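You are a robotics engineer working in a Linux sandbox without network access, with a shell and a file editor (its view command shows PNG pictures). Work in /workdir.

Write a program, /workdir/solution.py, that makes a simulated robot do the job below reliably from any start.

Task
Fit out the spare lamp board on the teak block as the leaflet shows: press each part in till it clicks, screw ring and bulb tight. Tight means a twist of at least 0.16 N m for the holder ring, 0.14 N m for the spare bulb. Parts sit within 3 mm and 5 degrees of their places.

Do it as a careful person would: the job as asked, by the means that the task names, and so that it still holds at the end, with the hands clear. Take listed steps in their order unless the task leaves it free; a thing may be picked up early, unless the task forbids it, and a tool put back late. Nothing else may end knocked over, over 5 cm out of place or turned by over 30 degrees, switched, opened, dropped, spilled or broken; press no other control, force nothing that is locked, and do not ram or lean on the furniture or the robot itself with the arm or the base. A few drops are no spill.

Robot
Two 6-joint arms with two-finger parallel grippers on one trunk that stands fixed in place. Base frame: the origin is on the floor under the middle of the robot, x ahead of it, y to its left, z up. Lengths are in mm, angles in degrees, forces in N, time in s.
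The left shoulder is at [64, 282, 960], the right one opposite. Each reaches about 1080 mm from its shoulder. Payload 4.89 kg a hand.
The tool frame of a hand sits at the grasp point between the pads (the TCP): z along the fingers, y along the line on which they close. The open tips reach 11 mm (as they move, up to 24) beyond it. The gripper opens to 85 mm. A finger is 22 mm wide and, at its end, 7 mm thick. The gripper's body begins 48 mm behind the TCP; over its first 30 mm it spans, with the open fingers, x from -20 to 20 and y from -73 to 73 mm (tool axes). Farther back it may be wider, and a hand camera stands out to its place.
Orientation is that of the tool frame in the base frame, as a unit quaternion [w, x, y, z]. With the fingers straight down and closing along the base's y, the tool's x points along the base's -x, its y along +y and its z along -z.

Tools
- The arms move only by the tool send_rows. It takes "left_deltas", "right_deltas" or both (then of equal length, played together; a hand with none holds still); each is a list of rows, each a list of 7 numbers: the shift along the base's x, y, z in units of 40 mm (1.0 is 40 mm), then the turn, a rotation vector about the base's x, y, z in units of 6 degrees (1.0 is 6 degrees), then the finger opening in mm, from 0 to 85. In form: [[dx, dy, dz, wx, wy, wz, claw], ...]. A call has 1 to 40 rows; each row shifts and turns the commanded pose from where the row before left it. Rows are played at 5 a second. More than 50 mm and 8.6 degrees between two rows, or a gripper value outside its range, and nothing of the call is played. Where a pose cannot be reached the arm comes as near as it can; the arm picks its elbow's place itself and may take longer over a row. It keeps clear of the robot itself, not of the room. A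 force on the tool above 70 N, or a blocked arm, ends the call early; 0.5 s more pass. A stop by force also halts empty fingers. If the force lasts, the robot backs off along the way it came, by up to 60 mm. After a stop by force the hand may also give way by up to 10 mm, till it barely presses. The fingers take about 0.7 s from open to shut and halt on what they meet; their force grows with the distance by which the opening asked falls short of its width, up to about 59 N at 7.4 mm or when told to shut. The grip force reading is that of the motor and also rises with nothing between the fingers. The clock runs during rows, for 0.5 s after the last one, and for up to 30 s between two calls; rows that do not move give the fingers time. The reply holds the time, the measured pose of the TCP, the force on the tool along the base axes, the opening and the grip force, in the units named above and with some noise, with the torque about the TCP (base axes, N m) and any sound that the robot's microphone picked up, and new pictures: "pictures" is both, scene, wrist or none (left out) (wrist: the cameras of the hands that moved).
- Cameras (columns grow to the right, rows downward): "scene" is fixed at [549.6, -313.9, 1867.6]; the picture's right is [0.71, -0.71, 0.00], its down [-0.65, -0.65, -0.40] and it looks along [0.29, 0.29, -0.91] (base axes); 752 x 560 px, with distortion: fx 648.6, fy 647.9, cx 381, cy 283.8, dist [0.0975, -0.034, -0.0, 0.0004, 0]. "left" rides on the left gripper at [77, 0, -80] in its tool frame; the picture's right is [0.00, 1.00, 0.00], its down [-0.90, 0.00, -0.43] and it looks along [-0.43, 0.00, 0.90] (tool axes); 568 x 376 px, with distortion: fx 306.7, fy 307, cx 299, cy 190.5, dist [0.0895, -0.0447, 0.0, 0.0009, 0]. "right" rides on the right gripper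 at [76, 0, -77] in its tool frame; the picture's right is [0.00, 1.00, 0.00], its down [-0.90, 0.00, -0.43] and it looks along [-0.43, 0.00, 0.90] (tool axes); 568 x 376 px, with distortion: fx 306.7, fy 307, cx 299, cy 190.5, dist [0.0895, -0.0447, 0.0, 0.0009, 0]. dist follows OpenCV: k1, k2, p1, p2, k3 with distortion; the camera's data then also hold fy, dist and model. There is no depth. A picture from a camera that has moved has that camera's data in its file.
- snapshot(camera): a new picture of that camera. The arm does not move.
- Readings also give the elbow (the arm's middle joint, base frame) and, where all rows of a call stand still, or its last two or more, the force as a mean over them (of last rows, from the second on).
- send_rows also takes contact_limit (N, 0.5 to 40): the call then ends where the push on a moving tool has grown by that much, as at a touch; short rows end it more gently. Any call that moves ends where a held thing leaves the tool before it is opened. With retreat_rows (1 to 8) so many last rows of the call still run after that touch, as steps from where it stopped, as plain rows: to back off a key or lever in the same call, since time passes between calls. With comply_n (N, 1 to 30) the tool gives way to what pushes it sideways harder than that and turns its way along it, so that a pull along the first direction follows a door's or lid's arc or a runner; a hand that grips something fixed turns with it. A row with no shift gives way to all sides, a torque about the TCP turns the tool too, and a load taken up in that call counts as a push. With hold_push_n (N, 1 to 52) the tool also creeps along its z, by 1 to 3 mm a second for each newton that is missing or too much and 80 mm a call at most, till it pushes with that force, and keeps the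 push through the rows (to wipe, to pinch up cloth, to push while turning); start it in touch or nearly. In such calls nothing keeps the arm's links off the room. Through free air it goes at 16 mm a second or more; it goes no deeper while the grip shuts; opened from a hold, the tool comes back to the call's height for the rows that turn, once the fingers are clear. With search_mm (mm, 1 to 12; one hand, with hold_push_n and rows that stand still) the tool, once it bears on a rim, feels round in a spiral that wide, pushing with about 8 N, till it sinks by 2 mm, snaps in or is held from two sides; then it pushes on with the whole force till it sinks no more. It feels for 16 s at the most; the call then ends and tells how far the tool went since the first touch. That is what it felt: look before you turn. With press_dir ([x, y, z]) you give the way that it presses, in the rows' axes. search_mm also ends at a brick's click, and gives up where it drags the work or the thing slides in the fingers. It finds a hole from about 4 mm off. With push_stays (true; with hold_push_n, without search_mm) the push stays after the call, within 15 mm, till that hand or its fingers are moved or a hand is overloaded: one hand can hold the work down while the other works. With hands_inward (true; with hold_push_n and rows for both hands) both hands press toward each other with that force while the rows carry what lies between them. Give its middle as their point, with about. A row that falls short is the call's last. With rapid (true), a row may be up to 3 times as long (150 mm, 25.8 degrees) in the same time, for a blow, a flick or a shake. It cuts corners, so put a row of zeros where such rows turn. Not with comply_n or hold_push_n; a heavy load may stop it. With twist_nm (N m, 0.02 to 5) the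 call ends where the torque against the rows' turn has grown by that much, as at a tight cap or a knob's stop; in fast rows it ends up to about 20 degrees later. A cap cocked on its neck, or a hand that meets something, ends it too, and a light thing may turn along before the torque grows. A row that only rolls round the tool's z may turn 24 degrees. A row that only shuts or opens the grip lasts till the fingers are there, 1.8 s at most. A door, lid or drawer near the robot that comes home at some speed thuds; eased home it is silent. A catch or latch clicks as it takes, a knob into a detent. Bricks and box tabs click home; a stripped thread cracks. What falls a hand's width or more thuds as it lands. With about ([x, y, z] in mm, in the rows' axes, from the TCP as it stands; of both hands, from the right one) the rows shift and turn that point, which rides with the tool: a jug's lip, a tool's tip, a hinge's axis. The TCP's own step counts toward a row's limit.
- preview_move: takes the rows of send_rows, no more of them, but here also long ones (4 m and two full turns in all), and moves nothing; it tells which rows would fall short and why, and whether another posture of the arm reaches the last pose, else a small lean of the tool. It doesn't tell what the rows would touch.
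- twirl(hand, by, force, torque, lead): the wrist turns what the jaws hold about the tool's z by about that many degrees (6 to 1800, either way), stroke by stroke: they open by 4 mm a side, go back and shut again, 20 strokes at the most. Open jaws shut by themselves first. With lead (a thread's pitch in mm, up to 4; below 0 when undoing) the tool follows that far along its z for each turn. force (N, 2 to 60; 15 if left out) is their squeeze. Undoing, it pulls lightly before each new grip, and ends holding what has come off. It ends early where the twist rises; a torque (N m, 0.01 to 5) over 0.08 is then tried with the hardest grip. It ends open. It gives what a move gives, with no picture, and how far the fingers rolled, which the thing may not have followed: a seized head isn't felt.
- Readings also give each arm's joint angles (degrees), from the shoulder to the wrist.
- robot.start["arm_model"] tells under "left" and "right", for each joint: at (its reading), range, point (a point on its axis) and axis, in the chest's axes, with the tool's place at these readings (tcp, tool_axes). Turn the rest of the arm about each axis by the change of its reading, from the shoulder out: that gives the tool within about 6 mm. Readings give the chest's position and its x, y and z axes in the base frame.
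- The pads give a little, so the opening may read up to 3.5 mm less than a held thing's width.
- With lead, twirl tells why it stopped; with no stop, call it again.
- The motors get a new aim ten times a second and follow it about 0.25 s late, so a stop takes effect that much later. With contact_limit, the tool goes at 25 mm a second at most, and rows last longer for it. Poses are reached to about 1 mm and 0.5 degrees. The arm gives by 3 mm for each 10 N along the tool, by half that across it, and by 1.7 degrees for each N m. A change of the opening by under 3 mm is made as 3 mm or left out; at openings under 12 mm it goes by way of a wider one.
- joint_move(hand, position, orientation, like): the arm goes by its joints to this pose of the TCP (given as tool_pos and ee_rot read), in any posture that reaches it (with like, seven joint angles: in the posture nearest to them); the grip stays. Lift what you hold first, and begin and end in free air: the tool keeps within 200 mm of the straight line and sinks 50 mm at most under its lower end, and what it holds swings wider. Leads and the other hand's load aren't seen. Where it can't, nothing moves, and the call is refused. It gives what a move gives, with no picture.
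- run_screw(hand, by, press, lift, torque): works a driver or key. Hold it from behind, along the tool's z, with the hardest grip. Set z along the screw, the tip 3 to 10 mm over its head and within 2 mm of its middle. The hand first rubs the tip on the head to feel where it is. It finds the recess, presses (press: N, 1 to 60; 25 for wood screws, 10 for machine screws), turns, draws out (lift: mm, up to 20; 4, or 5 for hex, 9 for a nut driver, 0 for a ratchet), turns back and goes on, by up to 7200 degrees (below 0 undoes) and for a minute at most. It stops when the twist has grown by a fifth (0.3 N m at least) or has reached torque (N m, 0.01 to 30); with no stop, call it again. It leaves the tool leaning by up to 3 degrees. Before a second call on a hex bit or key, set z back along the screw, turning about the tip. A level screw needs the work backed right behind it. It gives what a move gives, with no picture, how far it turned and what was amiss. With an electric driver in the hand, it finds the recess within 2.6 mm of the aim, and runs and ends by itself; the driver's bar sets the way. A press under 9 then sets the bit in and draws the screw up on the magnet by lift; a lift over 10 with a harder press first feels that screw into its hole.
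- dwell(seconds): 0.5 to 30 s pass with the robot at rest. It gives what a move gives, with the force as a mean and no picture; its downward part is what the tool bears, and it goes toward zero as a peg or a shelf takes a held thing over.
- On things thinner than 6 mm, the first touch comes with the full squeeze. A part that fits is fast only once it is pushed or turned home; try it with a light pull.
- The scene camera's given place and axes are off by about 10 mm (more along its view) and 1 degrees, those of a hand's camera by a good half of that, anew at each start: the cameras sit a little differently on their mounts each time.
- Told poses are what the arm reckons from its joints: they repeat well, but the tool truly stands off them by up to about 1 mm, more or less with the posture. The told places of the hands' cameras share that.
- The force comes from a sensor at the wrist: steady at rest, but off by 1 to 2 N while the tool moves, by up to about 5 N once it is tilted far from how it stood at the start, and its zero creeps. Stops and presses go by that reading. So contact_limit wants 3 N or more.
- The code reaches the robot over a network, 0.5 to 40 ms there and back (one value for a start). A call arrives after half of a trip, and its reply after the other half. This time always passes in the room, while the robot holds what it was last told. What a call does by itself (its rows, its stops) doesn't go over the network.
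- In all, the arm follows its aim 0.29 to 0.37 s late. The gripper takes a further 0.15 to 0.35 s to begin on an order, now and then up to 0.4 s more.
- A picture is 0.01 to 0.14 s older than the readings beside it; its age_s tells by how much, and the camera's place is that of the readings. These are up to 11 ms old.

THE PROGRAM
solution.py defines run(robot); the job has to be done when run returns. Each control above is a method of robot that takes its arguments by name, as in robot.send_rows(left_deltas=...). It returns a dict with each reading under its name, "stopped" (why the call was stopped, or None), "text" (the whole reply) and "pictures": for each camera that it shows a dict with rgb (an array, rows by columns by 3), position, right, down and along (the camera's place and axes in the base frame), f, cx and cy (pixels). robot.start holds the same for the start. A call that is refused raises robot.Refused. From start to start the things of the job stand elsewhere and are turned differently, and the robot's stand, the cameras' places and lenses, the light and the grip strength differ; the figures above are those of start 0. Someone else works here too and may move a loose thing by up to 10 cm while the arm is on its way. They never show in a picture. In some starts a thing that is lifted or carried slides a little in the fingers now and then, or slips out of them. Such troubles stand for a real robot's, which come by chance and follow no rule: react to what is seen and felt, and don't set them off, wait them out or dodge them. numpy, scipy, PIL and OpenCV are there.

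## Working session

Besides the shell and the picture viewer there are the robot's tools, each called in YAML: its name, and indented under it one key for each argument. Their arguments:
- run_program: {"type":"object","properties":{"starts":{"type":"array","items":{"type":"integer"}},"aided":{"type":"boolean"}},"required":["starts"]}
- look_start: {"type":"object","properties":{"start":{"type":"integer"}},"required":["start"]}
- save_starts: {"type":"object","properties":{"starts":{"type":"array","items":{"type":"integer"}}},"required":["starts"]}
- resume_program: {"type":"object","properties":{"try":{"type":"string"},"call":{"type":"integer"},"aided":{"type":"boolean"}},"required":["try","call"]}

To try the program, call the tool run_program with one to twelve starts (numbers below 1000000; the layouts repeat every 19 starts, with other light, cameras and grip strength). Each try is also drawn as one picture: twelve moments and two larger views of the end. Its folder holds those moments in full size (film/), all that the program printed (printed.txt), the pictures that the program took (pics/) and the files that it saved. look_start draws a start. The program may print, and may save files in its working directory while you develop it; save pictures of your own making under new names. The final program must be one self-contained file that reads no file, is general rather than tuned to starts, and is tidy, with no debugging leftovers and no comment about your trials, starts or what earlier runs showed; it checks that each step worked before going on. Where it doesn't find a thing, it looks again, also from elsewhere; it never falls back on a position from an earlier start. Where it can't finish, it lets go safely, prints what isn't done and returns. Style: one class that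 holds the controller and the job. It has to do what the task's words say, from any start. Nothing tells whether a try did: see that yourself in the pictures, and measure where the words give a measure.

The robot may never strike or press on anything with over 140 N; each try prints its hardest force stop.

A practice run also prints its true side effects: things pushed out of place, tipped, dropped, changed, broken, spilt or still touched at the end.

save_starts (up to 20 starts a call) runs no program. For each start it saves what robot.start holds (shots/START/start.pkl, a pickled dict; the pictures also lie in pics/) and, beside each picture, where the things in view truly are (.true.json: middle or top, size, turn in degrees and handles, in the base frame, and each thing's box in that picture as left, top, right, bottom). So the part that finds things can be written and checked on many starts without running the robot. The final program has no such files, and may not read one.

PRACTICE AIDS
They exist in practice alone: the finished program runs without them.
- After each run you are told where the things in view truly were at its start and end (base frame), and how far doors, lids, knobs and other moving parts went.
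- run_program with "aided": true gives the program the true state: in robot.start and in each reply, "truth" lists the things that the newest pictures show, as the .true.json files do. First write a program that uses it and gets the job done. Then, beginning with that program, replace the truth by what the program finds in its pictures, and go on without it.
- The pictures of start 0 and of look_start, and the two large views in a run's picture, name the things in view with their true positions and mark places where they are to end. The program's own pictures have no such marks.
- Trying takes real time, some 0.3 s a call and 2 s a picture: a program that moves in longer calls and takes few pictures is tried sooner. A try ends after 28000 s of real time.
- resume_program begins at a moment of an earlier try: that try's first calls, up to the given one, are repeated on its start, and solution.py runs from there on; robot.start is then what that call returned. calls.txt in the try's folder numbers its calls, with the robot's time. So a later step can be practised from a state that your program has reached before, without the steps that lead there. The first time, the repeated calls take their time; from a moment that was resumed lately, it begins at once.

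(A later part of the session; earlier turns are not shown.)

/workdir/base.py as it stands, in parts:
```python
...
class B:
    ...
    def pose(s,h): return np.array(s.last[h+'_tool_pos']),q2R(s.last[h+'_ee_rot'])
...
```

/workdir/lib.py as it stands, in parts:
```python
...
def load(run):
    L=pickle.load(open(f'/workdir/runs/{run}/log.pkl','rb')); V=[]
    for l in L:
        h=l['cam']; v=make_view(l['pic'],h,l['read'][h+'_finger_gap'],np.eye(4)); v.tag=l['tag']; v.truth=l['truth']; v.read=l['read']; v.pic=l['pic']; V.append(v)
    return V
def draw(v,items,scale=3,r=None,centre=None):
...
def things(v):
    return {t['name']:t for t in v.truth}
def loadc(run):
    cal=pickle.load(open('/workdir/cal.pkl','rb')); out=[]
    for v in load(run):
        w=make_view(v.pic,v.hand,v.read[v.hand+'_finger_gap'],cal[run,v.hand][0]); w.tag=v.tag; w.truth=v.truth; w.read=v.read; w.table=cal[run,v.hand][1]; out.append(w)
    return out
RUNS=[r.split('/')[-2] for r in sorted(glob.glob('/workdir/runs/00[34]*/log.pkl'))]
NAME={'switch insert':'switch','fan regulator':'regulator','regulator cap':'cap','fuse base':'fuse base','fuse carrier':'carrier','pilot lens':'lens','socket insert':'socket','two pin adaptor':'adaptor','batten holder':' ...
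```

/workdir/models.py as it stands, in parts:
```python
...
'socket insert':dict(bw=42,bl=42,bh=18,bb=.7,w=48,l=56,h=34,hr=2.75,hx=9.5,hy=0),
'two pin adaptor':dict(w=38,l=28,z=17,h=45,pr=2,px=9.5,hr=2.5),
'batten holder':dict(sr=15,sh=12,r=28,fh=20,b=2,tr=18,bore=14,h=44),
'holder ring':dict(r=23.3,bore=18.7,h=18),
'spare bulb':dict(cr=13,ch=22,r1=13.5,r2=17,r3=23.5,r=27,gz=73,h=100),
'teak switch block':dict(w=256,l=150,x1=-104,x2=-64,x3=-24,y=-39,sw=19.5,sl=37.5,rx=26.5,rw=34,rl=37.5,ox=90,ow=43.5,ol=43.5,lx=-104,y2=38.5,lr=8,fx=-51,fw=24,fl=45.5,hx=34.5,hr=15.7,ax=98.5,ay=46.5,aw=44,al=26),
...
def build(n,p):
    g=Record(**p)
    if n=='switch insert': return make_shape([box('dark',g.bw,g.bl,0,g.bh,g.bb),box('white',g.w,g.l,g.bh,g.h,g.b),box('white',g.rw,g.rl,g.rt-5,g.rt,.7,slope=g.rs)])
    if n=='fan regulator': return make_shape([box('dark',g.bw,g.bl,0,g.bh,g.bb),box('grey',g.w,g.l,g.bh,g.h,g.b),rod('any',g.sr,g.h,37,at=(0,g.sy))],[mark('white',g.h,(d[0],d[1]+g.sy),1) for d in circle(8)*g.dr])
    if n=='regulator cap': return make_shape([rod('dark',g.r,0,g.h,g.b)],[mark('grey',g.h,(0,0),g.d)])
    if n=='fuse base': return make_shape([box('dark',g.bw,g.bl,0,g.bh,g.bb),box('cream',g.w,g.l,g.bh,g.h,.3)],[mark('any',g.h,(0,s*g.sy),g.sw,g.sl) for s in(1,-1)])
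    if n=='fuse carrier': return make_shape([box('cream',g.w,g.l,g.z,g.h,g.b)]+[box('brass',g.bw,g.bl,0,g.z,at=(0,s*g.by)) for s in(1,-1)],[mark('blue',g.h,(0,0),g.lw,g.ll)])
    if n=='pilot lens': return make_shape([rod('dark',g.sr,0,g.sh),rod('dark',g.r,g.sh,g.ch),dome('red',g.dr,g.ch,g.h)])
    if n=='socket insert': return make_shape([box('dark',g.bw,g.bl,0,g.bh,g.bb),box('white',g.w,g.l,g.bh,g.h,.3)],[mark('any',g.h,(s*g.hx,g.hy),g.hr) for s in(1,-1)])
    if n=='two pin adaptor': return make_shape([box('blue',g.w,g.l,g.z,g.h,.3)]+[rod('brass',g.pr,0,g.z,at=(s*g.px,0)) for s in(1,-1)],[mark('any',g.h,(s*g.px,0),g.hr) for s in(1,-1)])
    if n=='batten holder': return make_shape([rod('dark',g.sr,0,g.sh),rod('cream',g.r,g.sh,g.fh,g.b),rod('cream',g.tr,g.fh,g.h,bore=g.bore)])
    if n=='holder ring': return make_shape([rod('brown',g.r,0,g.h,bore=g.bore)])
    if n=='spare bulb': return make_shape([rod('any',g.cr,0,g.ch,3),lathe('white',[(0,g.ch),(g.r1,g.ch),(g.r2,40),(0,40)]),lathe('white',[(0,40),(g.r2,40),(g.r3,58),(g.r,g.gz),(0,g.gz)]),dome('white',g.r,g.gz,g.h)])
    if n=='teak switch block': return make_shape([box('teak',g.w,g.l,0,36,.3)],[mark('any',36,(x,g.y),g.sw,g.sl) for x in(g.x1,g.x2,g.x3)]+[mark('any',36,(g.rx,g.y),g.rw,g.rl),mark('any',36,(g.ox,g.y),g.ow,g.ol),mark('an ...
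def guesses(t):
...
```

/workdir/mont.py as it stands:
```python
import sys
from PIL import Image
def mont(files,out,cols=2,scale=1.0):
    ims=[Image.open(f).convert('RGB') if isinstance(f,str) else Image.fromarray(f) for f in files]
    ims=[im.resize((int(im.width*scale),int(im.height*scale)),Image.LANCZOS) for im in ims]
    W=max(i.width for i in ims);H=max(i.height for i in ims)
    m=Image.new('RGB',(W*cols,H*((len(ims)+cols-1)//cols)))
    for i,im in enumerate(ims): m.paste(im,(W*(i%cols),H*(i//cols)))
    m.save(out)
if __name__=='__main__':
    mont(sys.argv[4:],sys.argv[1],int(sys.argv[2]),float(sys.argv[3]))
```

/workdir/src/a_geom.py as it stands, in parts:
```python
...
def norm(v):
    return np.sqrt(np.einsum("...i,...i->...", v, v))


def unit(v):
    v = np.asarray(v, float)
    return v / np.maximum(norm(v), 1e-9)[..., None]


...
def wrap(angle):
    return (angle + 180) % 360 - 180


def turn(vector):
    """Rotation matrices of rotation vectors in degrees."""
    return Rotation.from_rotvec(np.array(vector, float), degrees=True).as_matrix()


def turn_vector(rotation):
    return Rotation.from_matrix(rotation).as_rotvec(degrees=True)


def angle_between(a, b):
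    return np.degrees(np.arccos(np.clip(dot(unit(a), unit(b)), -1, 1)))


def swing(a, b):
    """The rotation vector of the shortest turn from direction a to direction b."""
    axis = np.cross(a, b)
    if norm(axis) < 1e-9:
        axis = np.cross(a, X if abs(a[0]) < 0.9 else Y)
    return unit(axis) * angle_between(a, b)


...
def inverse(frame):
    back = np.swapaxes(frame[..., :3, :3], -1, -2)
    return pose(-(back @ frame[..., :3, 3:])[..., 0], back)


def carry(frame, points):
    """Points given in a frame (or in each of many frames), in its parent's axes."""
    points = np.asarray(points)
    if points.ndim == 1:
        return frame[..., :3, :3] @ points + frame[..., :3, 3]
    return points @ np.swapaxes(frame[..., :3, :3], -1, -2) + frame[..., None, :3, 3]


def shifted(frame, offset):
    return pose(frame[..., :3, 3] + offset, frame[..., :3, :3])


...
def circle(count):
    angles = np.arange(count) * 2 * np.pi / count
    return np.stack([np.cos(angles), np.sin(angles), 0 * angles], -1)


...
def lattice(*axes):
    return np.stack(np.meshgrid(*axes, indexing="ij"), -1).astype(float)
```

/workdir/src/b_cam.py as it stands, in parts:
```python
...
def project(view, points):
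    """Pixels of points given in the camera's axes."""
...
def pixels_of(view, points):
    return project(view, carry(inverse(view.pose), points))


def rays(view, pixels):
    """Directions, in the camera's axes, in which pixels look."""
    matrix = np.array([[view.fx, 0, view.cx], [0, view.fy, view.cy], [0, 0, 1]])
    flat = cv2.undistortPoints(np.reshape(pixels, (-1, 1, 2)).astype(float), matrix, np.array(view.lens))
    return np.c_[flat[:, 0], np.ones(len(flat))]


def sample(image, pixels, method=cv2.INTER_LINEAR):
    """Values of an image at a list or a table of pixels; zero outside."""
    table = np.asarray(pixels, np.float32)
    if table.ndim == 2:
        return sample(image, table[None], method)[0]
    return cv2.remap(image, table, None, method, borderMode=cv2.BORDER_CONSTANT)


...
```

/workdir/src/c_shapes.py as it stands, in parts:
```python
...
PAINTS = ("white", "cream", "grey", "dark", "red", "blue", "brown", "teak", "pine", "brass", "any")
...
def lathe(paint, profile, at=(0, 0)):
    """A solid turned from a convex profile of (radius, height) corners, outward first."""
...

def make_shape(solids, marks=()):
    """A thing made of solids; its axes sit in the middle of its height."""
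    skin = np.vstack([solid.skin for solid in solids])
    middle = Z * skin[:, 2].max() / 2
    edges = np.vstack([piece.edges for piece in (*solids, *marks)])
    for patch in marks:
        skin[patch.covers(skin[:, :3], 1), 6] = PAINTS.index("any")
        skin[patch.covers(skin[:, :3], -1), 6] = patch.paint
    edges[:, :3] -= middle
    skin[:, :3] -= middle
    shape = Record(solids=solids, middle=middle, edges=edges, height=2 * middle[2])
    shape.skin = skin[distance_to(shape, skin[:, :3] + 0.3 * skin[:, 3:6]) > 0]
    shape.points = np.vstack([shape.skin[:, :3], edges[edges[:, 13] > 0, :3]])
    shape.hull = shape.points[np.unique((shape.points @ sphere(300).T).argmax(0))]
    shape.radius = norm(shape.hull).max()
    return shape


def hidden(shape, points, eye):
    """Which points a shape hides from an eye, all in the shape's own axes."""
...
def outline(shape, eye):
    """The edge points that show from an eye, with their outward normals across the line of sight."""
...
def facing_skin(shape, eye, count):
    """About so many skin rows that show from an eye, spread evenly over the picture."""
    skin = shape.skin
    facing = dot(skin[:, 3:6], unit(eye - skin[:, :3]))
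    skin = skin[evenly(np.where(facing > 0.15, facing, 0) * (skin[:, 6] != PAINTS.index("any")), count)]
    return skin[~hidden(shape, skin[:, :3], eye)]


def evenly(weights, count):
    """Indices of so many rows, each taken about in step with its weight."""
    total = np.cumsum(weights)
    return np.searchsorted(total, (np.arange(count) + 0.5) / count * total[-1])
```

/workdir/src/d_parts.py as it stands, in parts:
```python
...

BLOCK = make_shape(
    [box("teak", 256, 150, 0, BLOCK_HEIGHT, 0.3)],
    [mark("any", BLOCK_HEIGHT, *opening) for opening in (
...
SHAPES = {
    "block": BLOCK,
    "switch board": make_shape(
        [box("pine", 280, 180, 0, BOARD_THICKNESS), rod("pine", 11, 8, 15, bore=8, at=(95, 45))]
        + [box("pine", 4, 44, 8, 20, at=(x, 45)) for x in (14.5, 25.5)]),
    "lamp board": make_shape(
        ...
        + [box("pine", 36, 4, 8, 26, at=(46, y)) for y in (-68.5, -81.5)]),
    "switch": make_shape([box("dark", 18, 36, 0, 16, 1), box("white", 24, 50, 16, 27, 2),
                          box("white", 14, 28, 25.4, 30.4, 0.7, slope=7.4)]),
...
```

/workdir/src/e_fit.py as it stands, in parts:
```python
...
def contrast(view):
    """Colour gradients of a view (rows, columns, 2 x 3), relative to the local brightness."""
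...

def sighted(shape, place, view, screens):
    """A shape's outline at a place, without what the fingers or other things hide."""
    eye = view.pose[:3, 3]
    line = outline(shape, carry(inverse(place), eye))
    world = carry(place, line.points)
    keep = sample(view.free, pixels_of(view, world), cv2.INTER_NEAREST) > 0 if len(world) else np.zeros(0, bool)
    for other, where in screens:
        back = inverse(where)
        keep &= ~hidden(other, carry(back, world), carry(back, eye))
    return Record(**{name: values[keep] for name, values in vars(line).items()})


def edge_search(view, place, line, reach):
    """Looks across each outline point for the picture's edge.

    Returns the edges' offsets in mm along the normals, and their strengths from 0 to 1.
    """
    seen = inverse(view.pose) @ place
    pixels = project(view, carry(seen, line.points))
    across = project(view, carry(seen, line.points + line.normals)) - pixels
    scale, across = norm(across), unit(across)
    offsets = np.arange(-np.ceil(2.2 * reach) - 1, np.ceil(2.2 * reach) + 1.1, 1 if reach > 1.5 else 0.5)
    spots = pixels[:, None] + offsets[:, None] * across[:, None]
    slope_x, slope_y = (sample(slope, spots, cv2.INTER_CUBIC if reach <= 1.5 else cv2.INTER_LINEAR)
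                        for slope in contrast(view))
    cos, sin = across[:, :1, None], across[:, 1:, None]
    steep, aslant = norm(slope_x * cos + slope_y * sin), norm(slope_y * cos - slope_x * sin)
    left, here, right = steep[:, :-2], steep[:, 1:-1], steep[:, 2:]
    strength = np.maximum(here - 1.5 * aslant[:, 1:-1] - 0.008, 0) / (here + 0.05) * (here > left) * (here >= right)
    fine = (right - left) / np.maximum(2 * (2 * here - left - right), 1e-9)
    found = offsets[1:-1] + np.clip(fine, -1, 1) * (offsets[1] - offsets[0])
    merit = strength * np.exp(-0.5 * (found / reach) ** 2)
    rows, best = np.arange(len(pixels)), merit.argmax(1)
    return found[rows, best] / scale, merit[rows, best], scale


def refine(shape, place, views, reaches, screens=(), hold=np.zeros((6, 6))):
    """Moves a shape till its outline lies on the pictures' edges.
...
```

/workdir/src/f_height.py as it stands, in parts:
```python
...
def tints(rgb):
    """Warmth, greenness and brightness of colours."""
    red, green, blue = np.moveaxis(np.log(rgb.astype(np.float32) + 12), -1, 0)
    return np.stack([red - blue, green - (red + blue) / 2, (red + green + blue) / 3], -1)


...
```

resume_program:
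  try: "006_start5"
  call: 96
  aided: true

```text
start 5: the program ran to its end; ended at 329 s after 78 calls; force stops 0; side effects: sb ring is still touched; picture: runs/010_start5/film.png
truly, at the start (base frame, mm): teak switch block middle [712.0, 21.0, 778.0], turned -43.0 degrees; switch insert middle [620.0, 378.0, 780.0], turned 46.0 degrees; switch insert middle [648.0, 304.0, 780.0], turned -125.0 degrees; switch insert middle [734.0, 521.0, 772.0], turned -95.0 degrees; fan regulator middle [723.0, 271.0, 786.0], turned -75.0 degrees; regulator cap middle [596.0, 500.0, 769.0], turned 82.0 degrees; fuse base middle [714.0, 426.0, 783.0], turned 13.0 degrees; fuse carrier middle [744.0, 354.0, 779.0], turned 8.0 degrees; pilot lens middle [689.0, 196.0, 779.0], turned -79.0 degrees; socket insert middle [695.0, -239.0, 785.0], turned -86.0 degrees; two pin adaptor middle [589.0, -295.0, 782.0], turned -49.0 degrees; batten holder middle [778.0, -252.0, 790.0], turned 66.0 degrees; holder ring middle [669.0, -349.0, 777.0], turned -118.0 degrees; spare bulb middle [758.0, -341.0, 818.0], turned -101.0 degrees; switch parts board middle [670.0, 325.0, 770.0], turned -90.0 degrees; lamp parts board middle [698.0, -281.0, 773.0], turned -101.0 degrees
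truly, at the end (base frame, mm): teak switch block middle [716.0, 30.0, 778.0], turned -55.0 degrees; switch insert middle [620.0, 378.0, 780.0], turned 46.0 degrees; switch insert middle [648.0, 304.0, 780.0], turned -125.0 degrees; switch insert middle [734.0, 521.0, 772.0], turned -95.0 degrees; fan regulator middle [723.0, 271.0, 786.0], turned -75.0 degrees; regulator cap middle [596.0, 500.0, 769.0], turned 82.0 degrees; fuse base middle [714.0, 426.0, 783.0], turned 13.0 degrees; fuse carrier middle [744.0, 354.0, 779.0], turned 8.0 degrees; pilot lens middle [689.0, 196.0, 779.0], turned -79.0 degrees; socket insert middle [736.0, -66.0, 797.0], turned -55.0 degrees; batten holder middle [767.0, 23.0, 806.0], turned 33.0 degrees; holder ring middle [767.0, 23.0, 814.0], turned 136.0 degrees; spare bulb middle [758.0, -341.0, 818.0], turned -101.0 degrees; lamp board leaflet middle [988.0, -56.0, 893.0], turned -94.0 degrees; lamp parts board middle [698.0, -281.0, 773.0], turned -101.0 degrees; switch parts board middle [670.0, 325.0, 770.0], turned -90.0 degrees
twirl t228 [768.5, 24.9, 830.2] F [-0.2, 0.2, 0.3] Mz 0.0 g 67.2  ['fingers rolled: 600.0', 'strokes: 5']
r-87/814 h113 j35.7
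0.04 0.04 0.04 0.04 r-110/814 h113 j-108.9 0.02 0.04 0.04 0.05 r-135/814 h113 j-84.8 0.05 0.04 0.04 0.04 r-159/814 h113 j-60.9 0.04 0.04 0.05 0.12 r178/813 h113 j-37.0 0.16 0.14 0.14 0.16 r154/813 h106 j-13.1 0.15 0.16 0.21 0.21 r131/813 h88 j11.2 0.27 0.22 0.26 0.22 r109/813 h67 j34.9
0.1 0.11 -0.11 stopped in row 3 (right hand): the torque grew by the amount r108/813 h65 j36.1
0.15 -0.11 -0.11 stopped in row 3 (right hand): the torque grew by the amount r108/813 h65 j36.5
0.2 -0.11 -0.14 stopped in row 3 (right hand): the torque grew by the amount r107/813 h64 j37.1
0.3 -0.11 0.12  r93/813 h50 j51.6
0.5 0.12 0.15  r78/813 h35 j66.7
twirl 0.2 t289 [767.4, 24.1, 830.5] F [0.5, -0.5, -0.1] Mz 0.01 g 69.4 the twist at the wrist rose to the torque asked for ['fingers rolled: 1.0', 'strokes: 2']
r77/813 h33 j68.3
twirl 0.3 t303 [766.9, 23.5, 830.5] F [0.2, -0.4, 0.0] Mz 0.01 g 69.4 the twist at the wrist rose to the torque asked for ['fingers rolled: 1.0', 'strokes: 2']
r72/813 h27 j75.7
twirl 0.5 t317 [766.8, 23.5, 831.0] F [0.6, -0.3, 0.1] Mz 0.01 g 69.4 the twist at the wrist rose to the torque asked for ['fingers rolled: 6.0', 'strokes: 2']
r64/813 h21 j92.6
-0.14 -0.16 -0.13 -0.12 r87/813 h31 j69.2 -0.12 -0.08 -0.02 -0.02 r112/814 h33 j44.9 -0.02 -0.03 -0.03 -0.03 r136/814 h33 j20.7
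```

```bash
cd /workdir
cat > src/f_find.py <<'E'


# ---------------------------------------------------------------- finding things

TINTS = {  # warmth, greenness and brightness of each paint, and their scatter
    "white": ((0.05, 0.02, 5.24), (0.05, 0.02, 0.32)), "cream": ((0.21, 0.06, 5.06), (0.06, 0.02, 0.32)),
    "grey": ((-0.02, 0.0, 4.8), (0.04, 0.02, 0.3)), "dark": ((0.1, 0.01, 3.9), (0.13, 0.03, 0.42)),
    "red": ((1.25, -0.45, 4.16), (0.38, 0.17, 0.4)), "blue": ((-0.78, -0.05, 4.55), (0.28, 0.06, 0.4)),
    "brown": ((0.61, -0.03, 3.99), (0.17, 0.05, 0.55)), "teak": ((0.61, -0.02, 4.55), (0.22, 0.04, 0.35)),
    "pine": ((0.47, 0.07, 4.8), (0.14, 0.03, 0.28)), "brass": ((0.8, 0.18, 4.4), (0.28, 0.08, 0.5))}
TINT_START, TINT_STEP, TINT_BINS = np.float32([-1.6, -1, 2.5]), np.float32([0.04, 0.02, 0.15]), (95, 80, 22)
HEADINGS = 6
LEVELS = np.r_[0:60:4, 60:120:12]


def tints(rgb):
    """Warmth, greenness and brightness of colours."""
    return cv2.transform(np.log(rgb.astype(np.float32) + 12),
                         np.float32([[1, 0, -1], [-1 / 2, 1, -1 / 2], [1 / 3, 1 / 3, 1 / 3]]))


def tint_bins(rgb):
    bins = ((tints(rgb) - TINT_START) / TINT_STEP).astype(int)
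    return np.ravel_multi_index(np.moveaxis(bins, -1, 0), TINT_BINS, mode="clip")


def make_palette(views, cast=(0, 0, 0), doubt=0.0):
    """For each tint, how much more it speaks for each paint than for the room at large (0 to 1)."""
    room = sum(np.bincount(tint_bins(cv2.blur(view.rgb, (2, 2)))[view.free > 0], minlength=np.prod(TINT_BINS))
               for view in views).reshape(TINT_BINS)
    room = ndimage.gaussian_filter(room / room.sum(), 1.2) + 0.3 / room.size
    tint = TINT_START + TINT_STEP * (lattice(*map(np.arange, TINT_BINS)) + 0.5) - cast
    palette = np.zeros((room.size, len(PAINTS)), np.float32)
    for paint, (middle, scatter) in TINTS.items():
        off = (tint - middle) / np.hypot(scatter, doubt * np.array([0.1, 0.03, 0.3]))
        density = (1 + dot(off, off) / 4) ** -3.5
        density /= density.sum()
        palette[:, PAINTS.index(paint)] = (density / (density + room)).ravel()
    return palette


def make_area(low, high, cell):
    """A grid over a rectangle of the table."""
    points = lattice(np.arange(low[0], high[0], cell), np.arange(low[1], high[1], cell), [0])[:, :, 0]
    return Record(low=np.array(low[:2], float), cell=cell, points=points, size=points.shape[:2])


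def from_above(view, area, level, fine=1):
    """A view laid onto a level plane: the pixels for each cell of an area, or for parts of cells."""
    rows, columns = area.size
    spots = lattice(*[low + area.cell * ((np.arange(-1, count // 8 + 2) + 0.5) * 8 - 0.5)
                      for low, count in zip(area.low, area.size)], [level])[:, :, 0]
    pixels = cv2.resize(pixels_of(view, spots).astype(np.float32), None, fx=8 * fine, fy=8 * fine)
    return pixels[8 * fine:(8 + rows) * fine, 8 * fine:(8 + columns) * fine]


def clues(view, area, table):
    """Paint and edge evidence of one view, laid onto the table, and where it holds."""
    rim = 12 * area.cell
    corners = rays(view, lattice([0, view.rgb.shape[1]], [0, view.rgb.shape[0]])) @ view.pose[:3, :3].T
    corners = view.pose[:3, 3] + corners * (view.pose[2, 3] - table) / np.maximum(-corners[:, 2:], 0.3)
    low = np.maximum(corners[:, :2].min(0), area.low - rim)
    high = np.minimum(corners[:, :2].max(0), area.points[-1, -1, :2] + rim)
    if (high - low).min() < rim:
        return None
    patch = make_area(low, high, area.cell)
    pixels = from_above(view, patch, table, 2)
    image = sample(cv2.GaussianBlur(view.rgb, (0, 0), area.cell / 4), pixels)
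    valid = cv2.erode(sample(view.free, pixels, cv2.INTER_NEAREST), np.ones((5, 5), np.uint8))
    slope_y, slope_x = contrast(Record(rgb=image))
    layers = list(np.moveaxis(view.palette[tint_bins(image)][..., :-1], -1, 0))
    for cos, sin, _ in circle(2 * HEADINGS)[:HEADINGS].tolist():
        steep, aslant = norm(slope_x * cos + slope_y * sin), norm(slope_y * cos - slope_x * sin)
        strength = np.maximum(steep - 1.2 * aslant - 0.008, 0) / (steep + 0.04)
        layers.append(cv2.dilate(cv2.blur(strength, (3, 3)), np.ones((3, 3), np.uint8)))
    layers = [cv2.resize(layer * valid, patch.size[::-1], interpolation=cv2.INTER_AREA)
              for layer in (*layers, np.ones(valid.shape, np.float32))]
    return Record(eye=view.pose[:3, 3], low=patch.low, layers=np.dstack(layers))


def evidence(views, area, table, levels):
    """The views' mean evidence for each paint and edge heading, at each level over an area."""
    found = [clue for clue in (clues(view, area, table) for view in views) if clue]
    volume = np.zeros((len(levels), len(PAINTS) - 1 + HEADINGS, *area.size), np.uint8)
    for k, level in enumerate(levels):
        total = np.zeros((*area.size, volume.shape[1] + 1), np.float32)
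        for clue in found:
            scale = 1 - level / (clue.eye[2] - table)
            start = (clue.eye[:2] + (clue.low - clue.eye[:2]) * scale - area.low) / area.cell
            first = np.maximum(start, 0).astype(int)
            last = np.minimum(start + scale * np.array(clue.layers.shape[:2]), area.size).astype(int)
            if scale > 0.3 and (last > first).all():
                matrix = np.c_[scale * np.eye(2), (start - first)[::-1]]
                total[first[0]:last[0], first[1]:last[1]] += cv2.warpAffine(clue.layers, matrix, (last - first)[::-1])
        volume[k] = np.moveaxis(total[..., :-1] * (255 / (total[..., -1:] + 0.3)), -1, 0)
    return Record(volume=volume, area=area, table=table, levels=np.array(levels))


@lru_cache
def templates(name):
    """For each way that a thing may lie: its rotation, and points that show from above with what they show."""
    shape, out = SHAPES[name], []
    large = shape.radius > 100
    if large:
        ups = [Z]
    elif shape.folds == 0:
        ups = turn(np.outer(np.arange(0, 181, 18), Y)) @ Z
    else:
        ups = [unit(up) for up in product((0, 1, -1, 2, -2), repeat=3) if max(np.abs(up)) == 2 and 0 in up
               and (shape.folds == 1 or up[:2] >= (0, 0))]
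    for up in ups:
        level = turn(swing(up, Z))
        line, skin = outline(shape, 600 * up), facing_skin(shape, 600 * up, 60 if large else 24)
        chosen = evenly(line.weights, 120 if large else 32)
        points = np.vstack([skin[:, :3], line.points[chosen]])
        turns = 120 if large else 1 if shape.folds == 0 and abs(up[2]) > 0.99 else 20
        for rotation in turn(np.outer(np.arange(turns) * 360 / turns, Z)) @ level:
            normals = line.normals[chosen] @ rotation.T
            heading = np.round(np.arctan2(normals[:, 1], normals[:, 0]) / np.pi * HEADINGS) % HEADINGS
            out.append(Record(rotation=rotation, points=points @ rotation.T, rest=-(shape.hull @ up).min(),
                              channels=np.r_[skin[:, 6], len(PAINTS) - 1 + heading].astype(int),
                              odds=1 if np.abs(up).max() > 0.99 else 0.95))
    return out


def candidates(name, field, count):
    """The places where a thing's templates fit the evidence best."""
    area, shape = field.area, SHAPES[name]
    rim = int(shape.radius / area.cell) + 2
    if getattr(field, "rim", 0) < rim:
        field.volume = np.pad(field.volume, [(0, 0)] * 2 + [(rim - getattr(field, "rim", 0),) * 2] * 2)
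        field.rim = rim
    rows, columns = area.size
    best, choice, tried = np.zeros(area.size, np.float32), np.zeros(area.size, int), []
    for template, support in product(templates(name), (0,) if shape.radius > 100 else (0, BOARD_THICKNESS)):
        layers = np.abs(template.points[:, 2:] + template.rest + support - field.levels).argmin(1)
        cells = np.round(template.points[:, :2] / area.cell).astype(int) + field.rim
        total = np.zeros(area.size, np.uint16)
        for layer, channel, (i, j) in zip(layers.tolist(), template.channels.tolist(), cells.tolist()):
            total += field.volume[layer, channel, i:i + rows, j:j + columns]
        total = total * np.float32(template.odds / len(layers))
        choice[total > best] = len(tried)
        np.maximum(best, total, out=best)
        tried.append(pose((field.table + template.rest + support) * Z, template.rotation))
    peaks = np.argwhere(best == ndimage.maximum_filter(best, 5))
    peaks = peaks[np.argsort(-best[tuple(peaks.T)])[:count]]
    return [(shifted(tried[choice[i, j]], area.points[i, j]), best[i, j] / 255) for i, j in peaks]
E
python3 - <<'E'
import re
s=open('/workdir/src/c_shapes.py').read()
s=s.replace('''def make_shape(solids, marks=()):
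    """A thing made of solids; its axes sit in the middle of its height."""''','''def make_shape(folds, solids, marks=()):
    """A thing made of solids, alike after 1/folds of a turn (0: round); its axes sit at half its height."""''')
s=s.replace("shape = Record(solids=solids,","shape = Record(folds=folds, solids=solids,")
open('/workdir/src/c_shapes.py','w').write(s)
s=open('/workdir/src/d_parts.py').read()
s=s.replace('BLOCK = make_shape(\n    [','BLOCK = make_shape(\n    1, [').replace('make_shape(\n        [','make_shape(\n        1, [')
for n,f in {'switch':1,'socket':2,'regulator':2,'holder':0,'fuse base':2,'lens':0,'carrier':2,'cap':0,'ring':0,'adaptor':2,'bulb':0}.items():
    s=s.replace(f'"{n}": make_shape([',f'"{n}": make_shape({f}, [')
open('/workdir/src/d_parts.py','w').write(s)
s=open('/workdir/models.py').read().replace('make_shape([','make_shape(1,[')
open('/workdir/models.py','w').write(s)
E
mv src/f_height.py old_height.py
cat > t_find.py <<'E'
from lib import *
def truths(V):
    out={}
    for v in V:
        if v.tag!='survey': continue
        for t in v.truth:
            if t['name'] in NAME and not any(norm(np.subtract(t['centre'],u['centre']))<15 for u in out.setdefault(NAME[t['name']],[])): out[NAME[t['name']]].append(t)
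    return out
if __name__=='__main__':
  for run in RUNS[3:]:
    V=[v for v in loadc(run) if v.tag=='survey']; TR=truths(V); table=np.mean([v.table for v in V]); t0=time.time()
    for h in HANDS:
        p=make_palette([v for v in V if v.hand==h],doubt=1)
        for v in V:
            if v.hand==h: v.palette=p
    F=evidence(V,make_area((500,-560),(1000,560),5),table,[8,36]); t1=time.time()
    out=[]
    for n in('block','switch board','lamp board'):
        c=candidates(n,F,4); t=TR[n][0]
        out.append(n[:3]+' '+' '.join(f"{norm(T[:2,3]-t['centre'][:2]):.0f}/{wrap(turn_vector(T[:3,:3])[2]-t['yaw']):.0f}/{s:.2f}" for T,s in c[:3]))
    print(run,f'{t1-t0:.1f} {time.time()-t1:.1f}',' | '.join(out))
E
python3 t_find.py
```

```text
004_start0 0.4 0.3 blo 3/1/0.61 57/1/0.43 42/-2/0.42 | swi 0/-0/0.51 553/-180/0.36 30/-180/0.35 | lam 1/-1/0.51 61/179/0.35 624/-91/0.34
004_start1 0.7 0.3 blo 1/1/0.59 55/4/0.41 60/-2/0.40 | swi 0/-0/0.48 25/-0/0.38 579/84/0.34 | lam 1/1/0.45 49/-179/0.36 542/7/0.34
004_start11 0.6 0.2 blo 3/-1/0.53 24/-1/0.41 60/2/0.38 | swi 3/-1/0.46 561/-85/0.38 581/-85/0.37 | lam 2/-1/0.53 54/179/0.34 66/-1/0.34
004_start12 0.5 0.2 blo 1/0/0.54 38/0/0.37 58/-3/0.36 | swi 1/-0/0.48 564/-87/0.38 584/-87/0.37 | lam 0/-0/0.48 617/-0/0.35 538/-3/0.34
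004_start15 0.4 0.2 blo 3/1/0.57 58/1/0.42 58/-2/0.39 | swi 3/-1/0.50 34/179/0.35 326/11/0.34 | lam 0/-0/0.44 637/-3/0.36 630/177/0.35
004_start2 0.5 0.3 blo 2/1/0.60 60/1/0.42 59/-2/0.39 | swi 0/-0/0.50 647/9/0.33 631/9/0.33 | lam 2/1/0.48 75/1/0.35 50/-95/0.35
004_start7 0.4 0.4 blo 3/0/0.61 61/0/0.41 60/0/0.39 | swi 3/-1/0.44 564/-94/0.36 525/5/0.34 | lam 1/0/0.45 540/81/0.32 527/-6/0.32
004_start8 0.5 0.3 blo 1/0/0.62 24/0/0.47 44/0/0.45 | swi 3/-0/0.47 586/93/0.36 603/-87/0.35 | lam 1/-0/0.49 31/-0/0.35 61/-180/0.34
```

```bash
cd /workdir; cat > src/g_judge.py <<'E'


def views_of(place, views, count):
    """The views that show a place best."""
    def worth(view):
        spots = carry(inverse(view.pose), place[:3, 3] + 20 * circle(6))
        return sample(view.free, project(view, spots), cv2.INTER_NEAREST).mean() * (spots[0, 2] > 30) / norm(spots[0])
    return sorted((view for view in views if worth(view) > 0), key=worth, reverse=True)[:count]


def likeness(shape, place, views, screens=()):
    """How well the pictures bear out a thing at a place, by its edges and by its paints (each 0 to 1)."""
    total, weight = np.zeros(2), 0.1
    for view in views:
        line = sighted(shape, place, view, screens)
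        skin = facing_skin(shape, carry(inverse(place), view.pose[:3, 3]), 80)
        skin = skin[in_sight(carry(place, skin[:, :3]), view, screens)]
        if len(line.points) > 8 and len(skin) > 8:
            merit = edge_search(view, place, line, 1.2)[1]
            colours = sample(view.rgb, pixels_of(view, carry(place, skin[:, :3])))
            paint = view.palette[tint_bins(colours[None])[0], skin[:, 6].astype(int)]
            total += len(skin) / 80 * np.array([merit @ line.weights / line.weights.sum(), paint.mean()])
            weight += len(skin) / 80
    return total / weight
E
python3 - <<'E'
s=open('/workdir/src/e_fit.py').read()
a=s.index('def sighted'); b=s.index('def edge_search')
s=s[:a]+'''def in_sight(points, view, screens):
    """Which points lie in a view and are hidden neither by the fingers nor by other things."""
    if not len(points):
        return np.zeros(0, bool)
    keep = sample(view.free, pixels_of(view, points), cv2.INTER_NEAREST) > 0
    for other, where in screens:
        back = inverse(where)
        keep &= ~hidden(other, carry(back, points), carry(back, view.pose[:3, 3]))
    return keep


def sighted(shape, place, view, screens):
    """The part of a shape's outline that a view shows."""
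    line = outline(shape, carry(inverse(place), view.pose[:3, 3]))
    keep = in_sight(carry(place, line.points), view, screens)
    return Record(**{name: values[keep] for name, values in vars(line).items()})


'''+s[b:]
open('/workdir/src/e_fit.py','w').write(s)
E
cat > t_find2.py <<'E'
from t_find import *
PARTS=[n for n in SHAPES if SHAPES[n].radius<100]
def prep(run):
    A=loadc(run); V=[v for v in A if v.tag=='survey']; table=np.mean([v.table for v in V])
    for h in HANDS:
        p=make_palette([v for v in V if v.hand==h],doubt=1)
        for v in A:
            if v.hand==h: v.palette=p
    F=evidence(V,make_area((500,-560),(1000,560),5),table,[8,36]); big={}
    hold=np.diag([0,0,1e3,1e8,1e8,0])
    for n in('block','switch board','lamp board'):
        T=candidates(n,F,1)[0][0]; big[n]=refine(SHAPES[n],T,views_of(T,V,6),(6,4,3,2,1.5,1),hold=hold)[0]
    for h in HANDS:
        vs=[v for v in V if v.hand==h]; cs=[]
        for v in vs:
            for n in('switch board','lamp board'):
                sk=SHAPES[n].skin; P=carry(big[n],sk[sk[:,5]>.9,:3][::7]); P=P[in_sight(P,v,())]
                if len(P): cs.append(tints(sample(v.rgb,pixels_of(v,P))[None])[0])
        cast=np.median(np.vstack(cs),0)-TINTS['pine'][0]; p=make_palette(vs,cast)
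        for v in A:
            if v.hand==h: v.palette=p; v.cast=cast
    return A,V,table,big
if __name__=='__main__':
  for run in RUNS[3:]:
    A,V,table,big=prep(run); TR=truths(V); t0=time.time()
    F=evidence(V,make_area((480,-600),(1010,640),2.5),table,LEVELS); t1=time.time(); print(run,[v.cast for v in V[::10]])
    C={n:candidates(n,F,12 if n=='switch' else 6) for n in PARTS}; t2=time.time(); out=[]
    for n in PARTS:
        res=[]
        for T,s in C[n]:
            vs=views_of(T,V,5); T,_=refine(SHAPES[n],T,vs,(4,3,2,2,1.5,1)); l=likeness(SHAPES[n],T,vs)
            t=min(TR[n],key=lambda t:norm(T[:3,3]-t['centre'])); d=norm(T[:3,3]-t['centre'])
            res.append((l.sum(),l,s,d,angle_between(T[:3,2],Z)-t['tilt'],[m for m in PARTS if any(norm(T[:3,3]-t['centre'])<25 for t in TR[m])]))
        res.sort(key=lambda r:-r[0]); good=[r for r in res if r[3]<4 and abs(r[4])<10]; bad=[r for r in res if r[3]>20]; k=3 if n=='switch' else 1
        if res[0][3]>4 or abs(res[0][4])>10 or len(good)<k or (bad and bad[0][0]>good[k-1][0]-.15):
            print('  ',n,' '.join(f"[{r[1][0]:.2f}+{r[1][1]:.2f} c{r[2]:.2f} d{r[3]:.0f} t{r[4]:.0f} {''.join(m[:4] for m in r[5])}]" for r in res[:k+1]))
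        else: out.append(f"{n[:4]} {good[k-1][1][0]:.2f}+{good[k-1][1][1]:.2f}")
    print('   ok',' '.join(out),f'time {t1-t0:.1f} {t2-t1:.1f} {time.time()-t2:.1f}')
E
python3 t_find2.py
```

```text
004_start0 [array([ 0.09, -0.01, -0.05]), array([0.01, 0.01, 0.16])]
   carrier [0.25+0.74 c0.58 d131 t86 fuse] [0.29+0.60 c0.65 d7 t85 carr]
   ring [0.52+0.81 c0.58 d1 t1 ring] [0.37+0.83 c0.53 d302 t76 ]
   ok swit 0.47+0.84 sock 0.60+0.89 regu 0.50+0.89 hold 0.41+0.60 fuse 0.61+0.87 lens 0.42+0.72 cap 0.67+0.78 adap 0.34+0.89 bulb 0.37+0.77 time 2.3 10.8 3.8
004_start1 [array([-0.07,  0.01, -0.17]), array([ 0.01, -0.  ,  0.13])]
   regulator [0.40+0.77 c0.48 d282 t66 swit] [0.42+0.74 c0.51 d215 t64 swit]
   ring [0.47+0.56 c0.51 d2 t-1 ring] [0.21+0.81 c0.51 d461 t49 ]
   bulb [0.11+0.87 c0.47 d185 t129 sock] [0.09+0.85 c0.45 d172 t128 sock]
   ok swit 0.57+0.85 sock 0.63+0.93 hold 0.45+0.64 fuse 0.58+0.81 lens 0.44+0.86 carr 0.52+0.77 cap 0.66+0.86 adap 0.35+0.88 time 1.6 7.7 2.9
004_start11 [array([ 0.14, -0.01, -0.08]), array([0.03, 0.  , 0.14])]
   ring [0.53+0.72 c0.56 d1 t180 ring] [0.24+0.72 c0.46 d218 t68 ]
   bulb [0.26+0.88 c0.51 d15 t38 bulb] [0.11+0.87 c0.44 d227 t53 sock]
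   ok swit 0.50+0.90 sock 0.69+0.90 regu 0.51+0.89 hold 0.50+0.73 fuse 0.61+0.89 lens 0.38+0.82 carr 0.52+0.86 cap 0.63+0.71 adap 0.37+0.88 time 0.9 5.5 2.1
004_start12 [array([-0.04,  0.01, -0.1 ]), array([ 0.06, -0.  ,  0.08])]
   switch [0.57+0.88 c0.59 d2 t-1 swit] [0.49+0.85 c0.63 d1 t-1 swit] [0.46+0.85 c0.57 d1 t1 swit] [0.34+0.93 c0.55 d590 t-82 sock]
   ring [0.30+0.78 c0.51 d204 t90 ] [0.33+0.70 c0.48 d163 t79 ]
   ok sock 0.66+0.88 regu 0.49+0.88 hold 0.43+0.67 fuse 0.64+0.78 lens 0.39+0.87 carr 0.56+0.91 cap 0.54+0.81 adap 0.35+0.85 bulb 0.40+0.86 time 0.8 5.2 2.3
004_start15 [array([ 0.04, -0.01, -0.1 ]), array([-0.19,  0.02,  0.1 ])]
   regulator [0.43+0.86 c0.58 d2 t-1 regu] [0.41+0.78 c0.55 d165 t71 swit]
   fuse base [0.48+0.86 c0.56 d5 t-16 fuse] [0.27+0.60 c0.45 d226 t-72 ]
   ring [0.47+0.87 c0.59 d1 t180 ring] [0.14+0.84 c0.48 d349 t90 ]
   adaptor [0.31+0.81 c0.54 d12 t65 adap] [0.24+0.72 c0.53 d7 t-7 adap]
   ok swit 0.45+0.86 sock 0.64+0.94 hold 0.38+0.68 lens 0.36+0.82 carr 0.54+0.89 cap 0.64+0.84 bulb 0.43+0.88 time 0.8 5.5 2.9
004_start2 [array([-0.02, -0.01, -0.02]), array([-0.01,  0.01,  0.1 ])]
   cap [0.40+0.80 c0.59 d4 t152 cap] [0.27+0.73 c0.48 d83 t74 swit]
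   adaptor [0.27+0.77 c0.62 d13 t87 adap] [0.28+0.15 c0.38 d381 t9 ]
   bulb [0.42+0.82 c0.58 d1 t-4 bulb] [0.31+0.79 c0.47 d27 t65 ]
   ok swit 0.47+0.84 sock 0.60+0.89 regu 0.43+0.88 hold 0.49+0.70 fuse 0.56+0.89 lens 0.38+0.81 carr 0.53+0.84 ring 0.48+0.75 time 1.1 6.3 2.7
004_start7 [array([-0.03, -0.  ,  0.  ]), array([0.03, 0.  , 0.01])]
   switch [0.58+0.90 c0.62 d1 t-0 swit] [0.56+0.82 c0.63 d1 t-2 swit] [0.51+0.85 c0.55 d2 t-1 swit] [0.29+0.94 c0.53 d577 t-83 sock]
   regulator [0.48+0.83 c0.52 d1 t1 regu] [0.41+0.77 c0.57 d246 t76 swit]
   lens [0.35+0.84 c0.49 d1 t1 lens] [0.40+0.68 c0.47 d287 t61 cap]
   carrier [0.39+0.71 c0.56 d9 t96 carr] [0.28+0.80 c0.48 d985 t104 ]
   ring [0.47+0.86 c0.59 d1 t180 ring] [0.40+0.83 c0.57 d256 t84 ]
   ok sock 0.70+0.93 hold 0.43+0.63 fuse 0.61+0.86 cap 0.56+0.68 adap 0.38+0.88 bulb 0.38+0.89 time 1.0 8.2 2.4
004_start8 [array([ 0.01, -0.01, -0.14]), array([0.02, 0.  , 0.02])]
   ring [0.41+0.75 c0.56 d309 t82 ] [0.48+0.67 c0.51 d1 t0 ring]
   bulb [0.11+0.84 c0.47 d133 t129 sock] [0.09+0.82 c0.45 d144 t129 sock]
   ok swit 0.48+0.84 sock 0.65+0.91 regu 0.47+0.87 hold 0.29+0.73 fuse 0.55+0.84 lens 0.37+0.84 carr 0.60+0.86 cap 0.67+0.81 adap 0.38+0.81 time 0.9 7.1 3.2
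```

```bash
cd /workdir; cat >> src/g_judge.py <<'E'


def settle(shape, place, views, screens=(), reaches=(4, 3, 2, 2, 1.5, 1)):
    """A guessed place fitted to the pictures, and its score."""
    place = refine(shape, place, views, reaches, screens)[0]
    edges, paints = likeness(shape, place, views, screens)
    return Record(place=place, score=float(edges * (0.3 + paints)))


def mistakable(shape, place):
    """A place, and the places that look much like it: the same bulk turned another way."""
    bulk = max(shape.solids, key=lambda solid: len(solid.skin)).skin[:, :3] - shape.middle
    heart, size = (bulk.max(0) + bulk.min(0)) / 2, np.ptp(bulk, axis=0)
    out, seen = [], set()
    for rotation in sorted(Rotation.create_group("O").as_matrix().round(), key=lambda r: -np.trace(r)):
        kind = (*rotation[:, 2], *(rotation[:, 0] if shape.folds == 1 else np.abs(rotation[:, 0]) * shape.folds))
        if kind not in seen and np.abs(np.abs(rotation) @ size - size).max() < 11:
            seen.add(kind)
            out.append(place @ pose(heart - rotation @ heart, rotation))
    return out
E
cat > t_refit.py <<'E'
from t_find2 import *
D={}; ims=[]
print({n:len(mistakable(SHAPES[n],np.eye(4))) for n in PARTS})
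for run in RUNS:
    A,V,table,big=prep(run)
    for full in ('two pin adaptor','spare bulb','batten holder'):
        n=NAME[full]; vs=[v for v in A if v.tag==full]
        if not vs: continue
        t=[t for v in vs for t in v.truth if t['name']==full]
        if not t: continue
        t=t[0]; c=np.array(t['centre']); vs=[v for v in vs if norm(pixels_of(v,c)-[299,190])<90]
        if len(vs)<2: continue
        F=evidence(vs+views_of(pose(c),V,3),make_area(c-12,c+12,2.5),table,LEVELS) if 0 else evidence(vs+views_of(pose(c),V,3),make_area(c-70,c+70,2.5),table,LEVELS)
        r=[settle(SHAPES[n],T,vs) for T,s in candidates(n,F,5)]
        if t['tilt']==0: r.append(settle(SHAPES[n],pose(c-Z),vs))
        b=max(r,key=lambda r:r.score)
        r=sorted([settle(SHAPES[n],T,vs) for T in mistakable(SHAPES[n],b.place)],key=lambda r:-r.score); b=r[0]
        print(run,n,len(vs),[round(x.score,2) for x in r[:3]],b.place[:3,3]-c,round(angle_between(b.place[:3,2],Z)),t['tilt'])
        D.setdefault(full,[]).append(dict(run=run,T=b.place,f=b.score,views=[i for i,w in enumerate(A) if any(w is v for v in vs)],t=t))
        if n!='holder' and len(ims)<16: ims.append(cv2.resize(draw(vs[-1],[(SHAPES[n],b.place)],4,SHAPES[n].radius*2.2),(330,330),interpolation=cv2.INTER_AREA))
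I=pickle.load(open('init.pkl','rb')); I.update(D); pickle.dump(I,open('init.pkl','wb'))
mont(ims[::2][:4]+ims[1::2][:4],'v/a.png',4,1)
E
python3 t_refit.py
```

```text
{'switch': 4, 'socket': 4, 'regulator': 2, 'holder': 2, 'fuse base': 2, 'lens': 2, 'carrier': 4, 'cap': 6, 'ring': 2, 'adaptor': 12, 'bulb': 6}
003_start10 holder 6 [0.44, 0.21] [ 0.19 -0.73  0.73] 39 39
003_start3 bulb 6 [0.41, 0.06, 0.05] [-0.19 -0.53 -0.61] 0 0
003_start3 holder 6 [0.5, 0.18] [ 0.1  -0.24 -0.6 ] 0 0
004_start0 adaptor 2 [0.46, 0.43, 0.37] [0.19 1.52 1.45] 89 90
004_start0 bulb 2 [0.46, 0.11, 0.09] [ 0.7  -0.38  1.5 ] 85 85
004_start0 holder 2 [0.35, 0.16] [0.27 0.21 1.65] 20 20
004_start1 adaptor 2 [0.35, 0.34, 0.32] [ 0.32  7.16 -7.17] 0 90
004_start1 bulb 2 [0.36, 0.05, 0.05] [-0.03 -1.1   1.93] 0 0
004_start1 holder 2 [0.36, 0.15] [ 0.83 -0.47  1.71] 0 0
004_start11 adaptor 2 [0.44, 0.4, 0.35] [-0.75 -0.68  1.24] 90 90
004_start11 bulb 2 [0.5, 0.06, 0.04] [-0.16 -0.32  1.14] 92 92
004_start11 holder 2 [0.46, 0.19] [ 0.96 -0.1   1.7 ] 0 0
004_start12 adaptor 2 [0.42, 0.39, 0.36] [-1.24 -1.2   1.22] 92 90
004_start12 bulb 2 [0.43, 0.05, 0.05] [-0.87 -0.07  0.58] 70 71
004_start12 holder 2 [0.45, 0.17] [-0.75 -0.16  0.27] 24 24
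004_start15 adaptor 2 [0.19, 0.17, 0.16] [ -5.86  -1.25 -11.35] 11 95
004_start15 bulb 2 [0.43, 0.06, 0.05] [-0.13 -0.07  0.56] 91 91
004_start15 holder 2 [0.44, 0.16] [0.08 0.4  1.03] 0 0
004_start2 adaptor 2 [0.4, 0.38, 0.33] [0.55 0.97 1.04] 88 90
004_start2 bulb 2 [0.46, 0.09, 0.07] [-0.28 -0.43  1.87] 94 94
004_start2 holder 2 [0.47, 0.2] [ 0.38 -0.32  1.03] 0 0
004_start7 adaptor 2 [0.45, 0.43, 0.35] [ 0.59 -0.28  0.54] 90 90
004_start7 bulb 2 [0.43, 0.07, 0.04] [-0.25  0.32  0.94] 71 71
004_start7 holder 2 [0.47, 0.18] [-0.17  0.13  0.9 ] 0 0
004_start8 adaptor 2 [0.46, 0.42, 0.36] [1.03 0.6  0.79] 116 115
004_start8 bulb 2 [0.37, 0.05, 0.05] [-0.24  0.05  1.  ] 1 0
004_start8 holder 2 [0.43, 0.17] [0.1  0.13 1.75] 39 39
```

View /workdir/v/a.png

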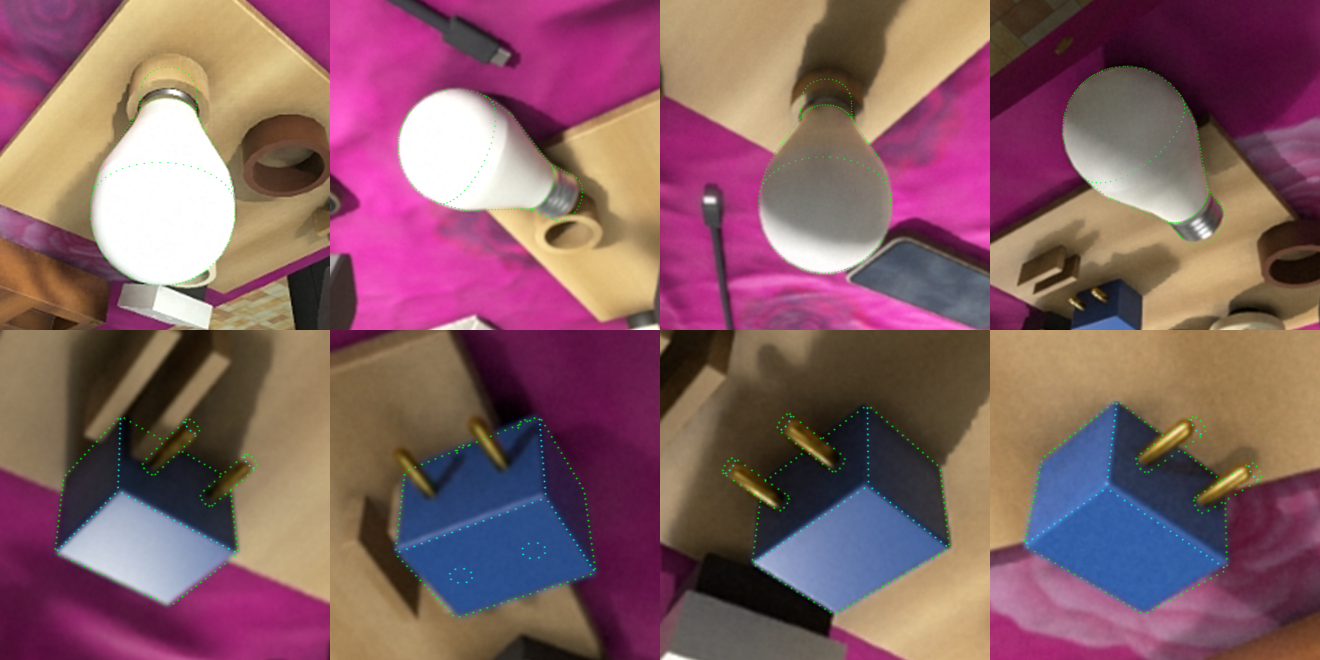

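```bash
cd /workdir; python3 - <<'E'
s=open('models.py').read()
import re
a=s.index("    if n=='spare bulb': return"); b=s.index("    if n=='teak switch block': return")
s=s[:a]+"""    if n=='spare bulb': return make_shape(0,[lathe('any',[(0,0),(g.c0,0),(g.cr,g.c1),(g.cr,g.ch),(0,g.ch)]),lathe('white',[(0,g.ch),(g.r1,g.ch),(g.r2,34),(g.r3,45),(g.r4,55),(g.r5,63),*[(g.r*np.cos(a),g.gz+(g.h-g.gz)*np.sin(a)) for a in np.radians(np.arange(0,90,12))],(0,g.h)])])
"""+s[b:]
s=s.replace("'spare bulb':dict(cr=13,ch=22,r1=13.5,r2=17,r3=23.5,r=27,gz=73,h=100)","'spare bulb':dict(c0=9,c1=3,cr=13,ch=23,r1=13.3,r2=17,r3=21,r4=24.8,r5=26.6,r=27.2,gz=72,h=100)")
s=s.replace("dict(w=38,l=28,z=17,h=45,pr=2,px=9.5,hr=2.5)","dict(w=38,l=27,z=15,h=45,pr=2,px=9.5,hr=2.5,b=.5)")
s=s.replace("box('blue',g.w,g.l,g.z,g.h,.3)]+[rod('brass',g.pr,0,g.z,at=(s*g.px,0))","box('blue',g.w,g.l,g.z,g.h,g.b)]+[lathe('brass',[(0,0),(g.pr/2,0.2),(g.pr,1.6),(g.pr,g.z),(0,g.z)],at=(s*g.px,0))")
open('models.py','w').write(s)
import pickle,numpy as np
from lib import *
I=pickle.load(open('init.pkl','rb'))
I['two pin adaptor']=[d for d in I['two pin adaptor'] if norm(d['T'][:3,3]-d['t']['centre'])<4]
pickle.dump(I,open('init.pkl','wb'))
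E
python3 t_dims.py adaptor,bulb,holder 'two pin adaptor' 'spare bulb' 'batten holder'
```

```text
two pin adaptor 6 0.508 viewshift 0.08 w=38.00 l=28.11 z=15.23 h=45.00 pr=1.78 px=9.57 hr=2.75 b=1.35
batten holder 10 0.578 viewshift 0.15 sr=13.64 sh=10.74 r=28.04 fh=19.93 b=1.86 tr=18.04 bore=13.87 h=44.00
holder ring 8 0.553 viewshift 0.09 r=23.09 bore=18.36 h=18.00
spare bulb 9 0.527 viewshift 0.14 c0=6.44 c1=6.63 cr=13.19 ch=23.66 r1=13.51 r2=16.24 r3=20.45 r4=24.58 r5=26.98 r=27.16 gz=72.63 h=100.00
```

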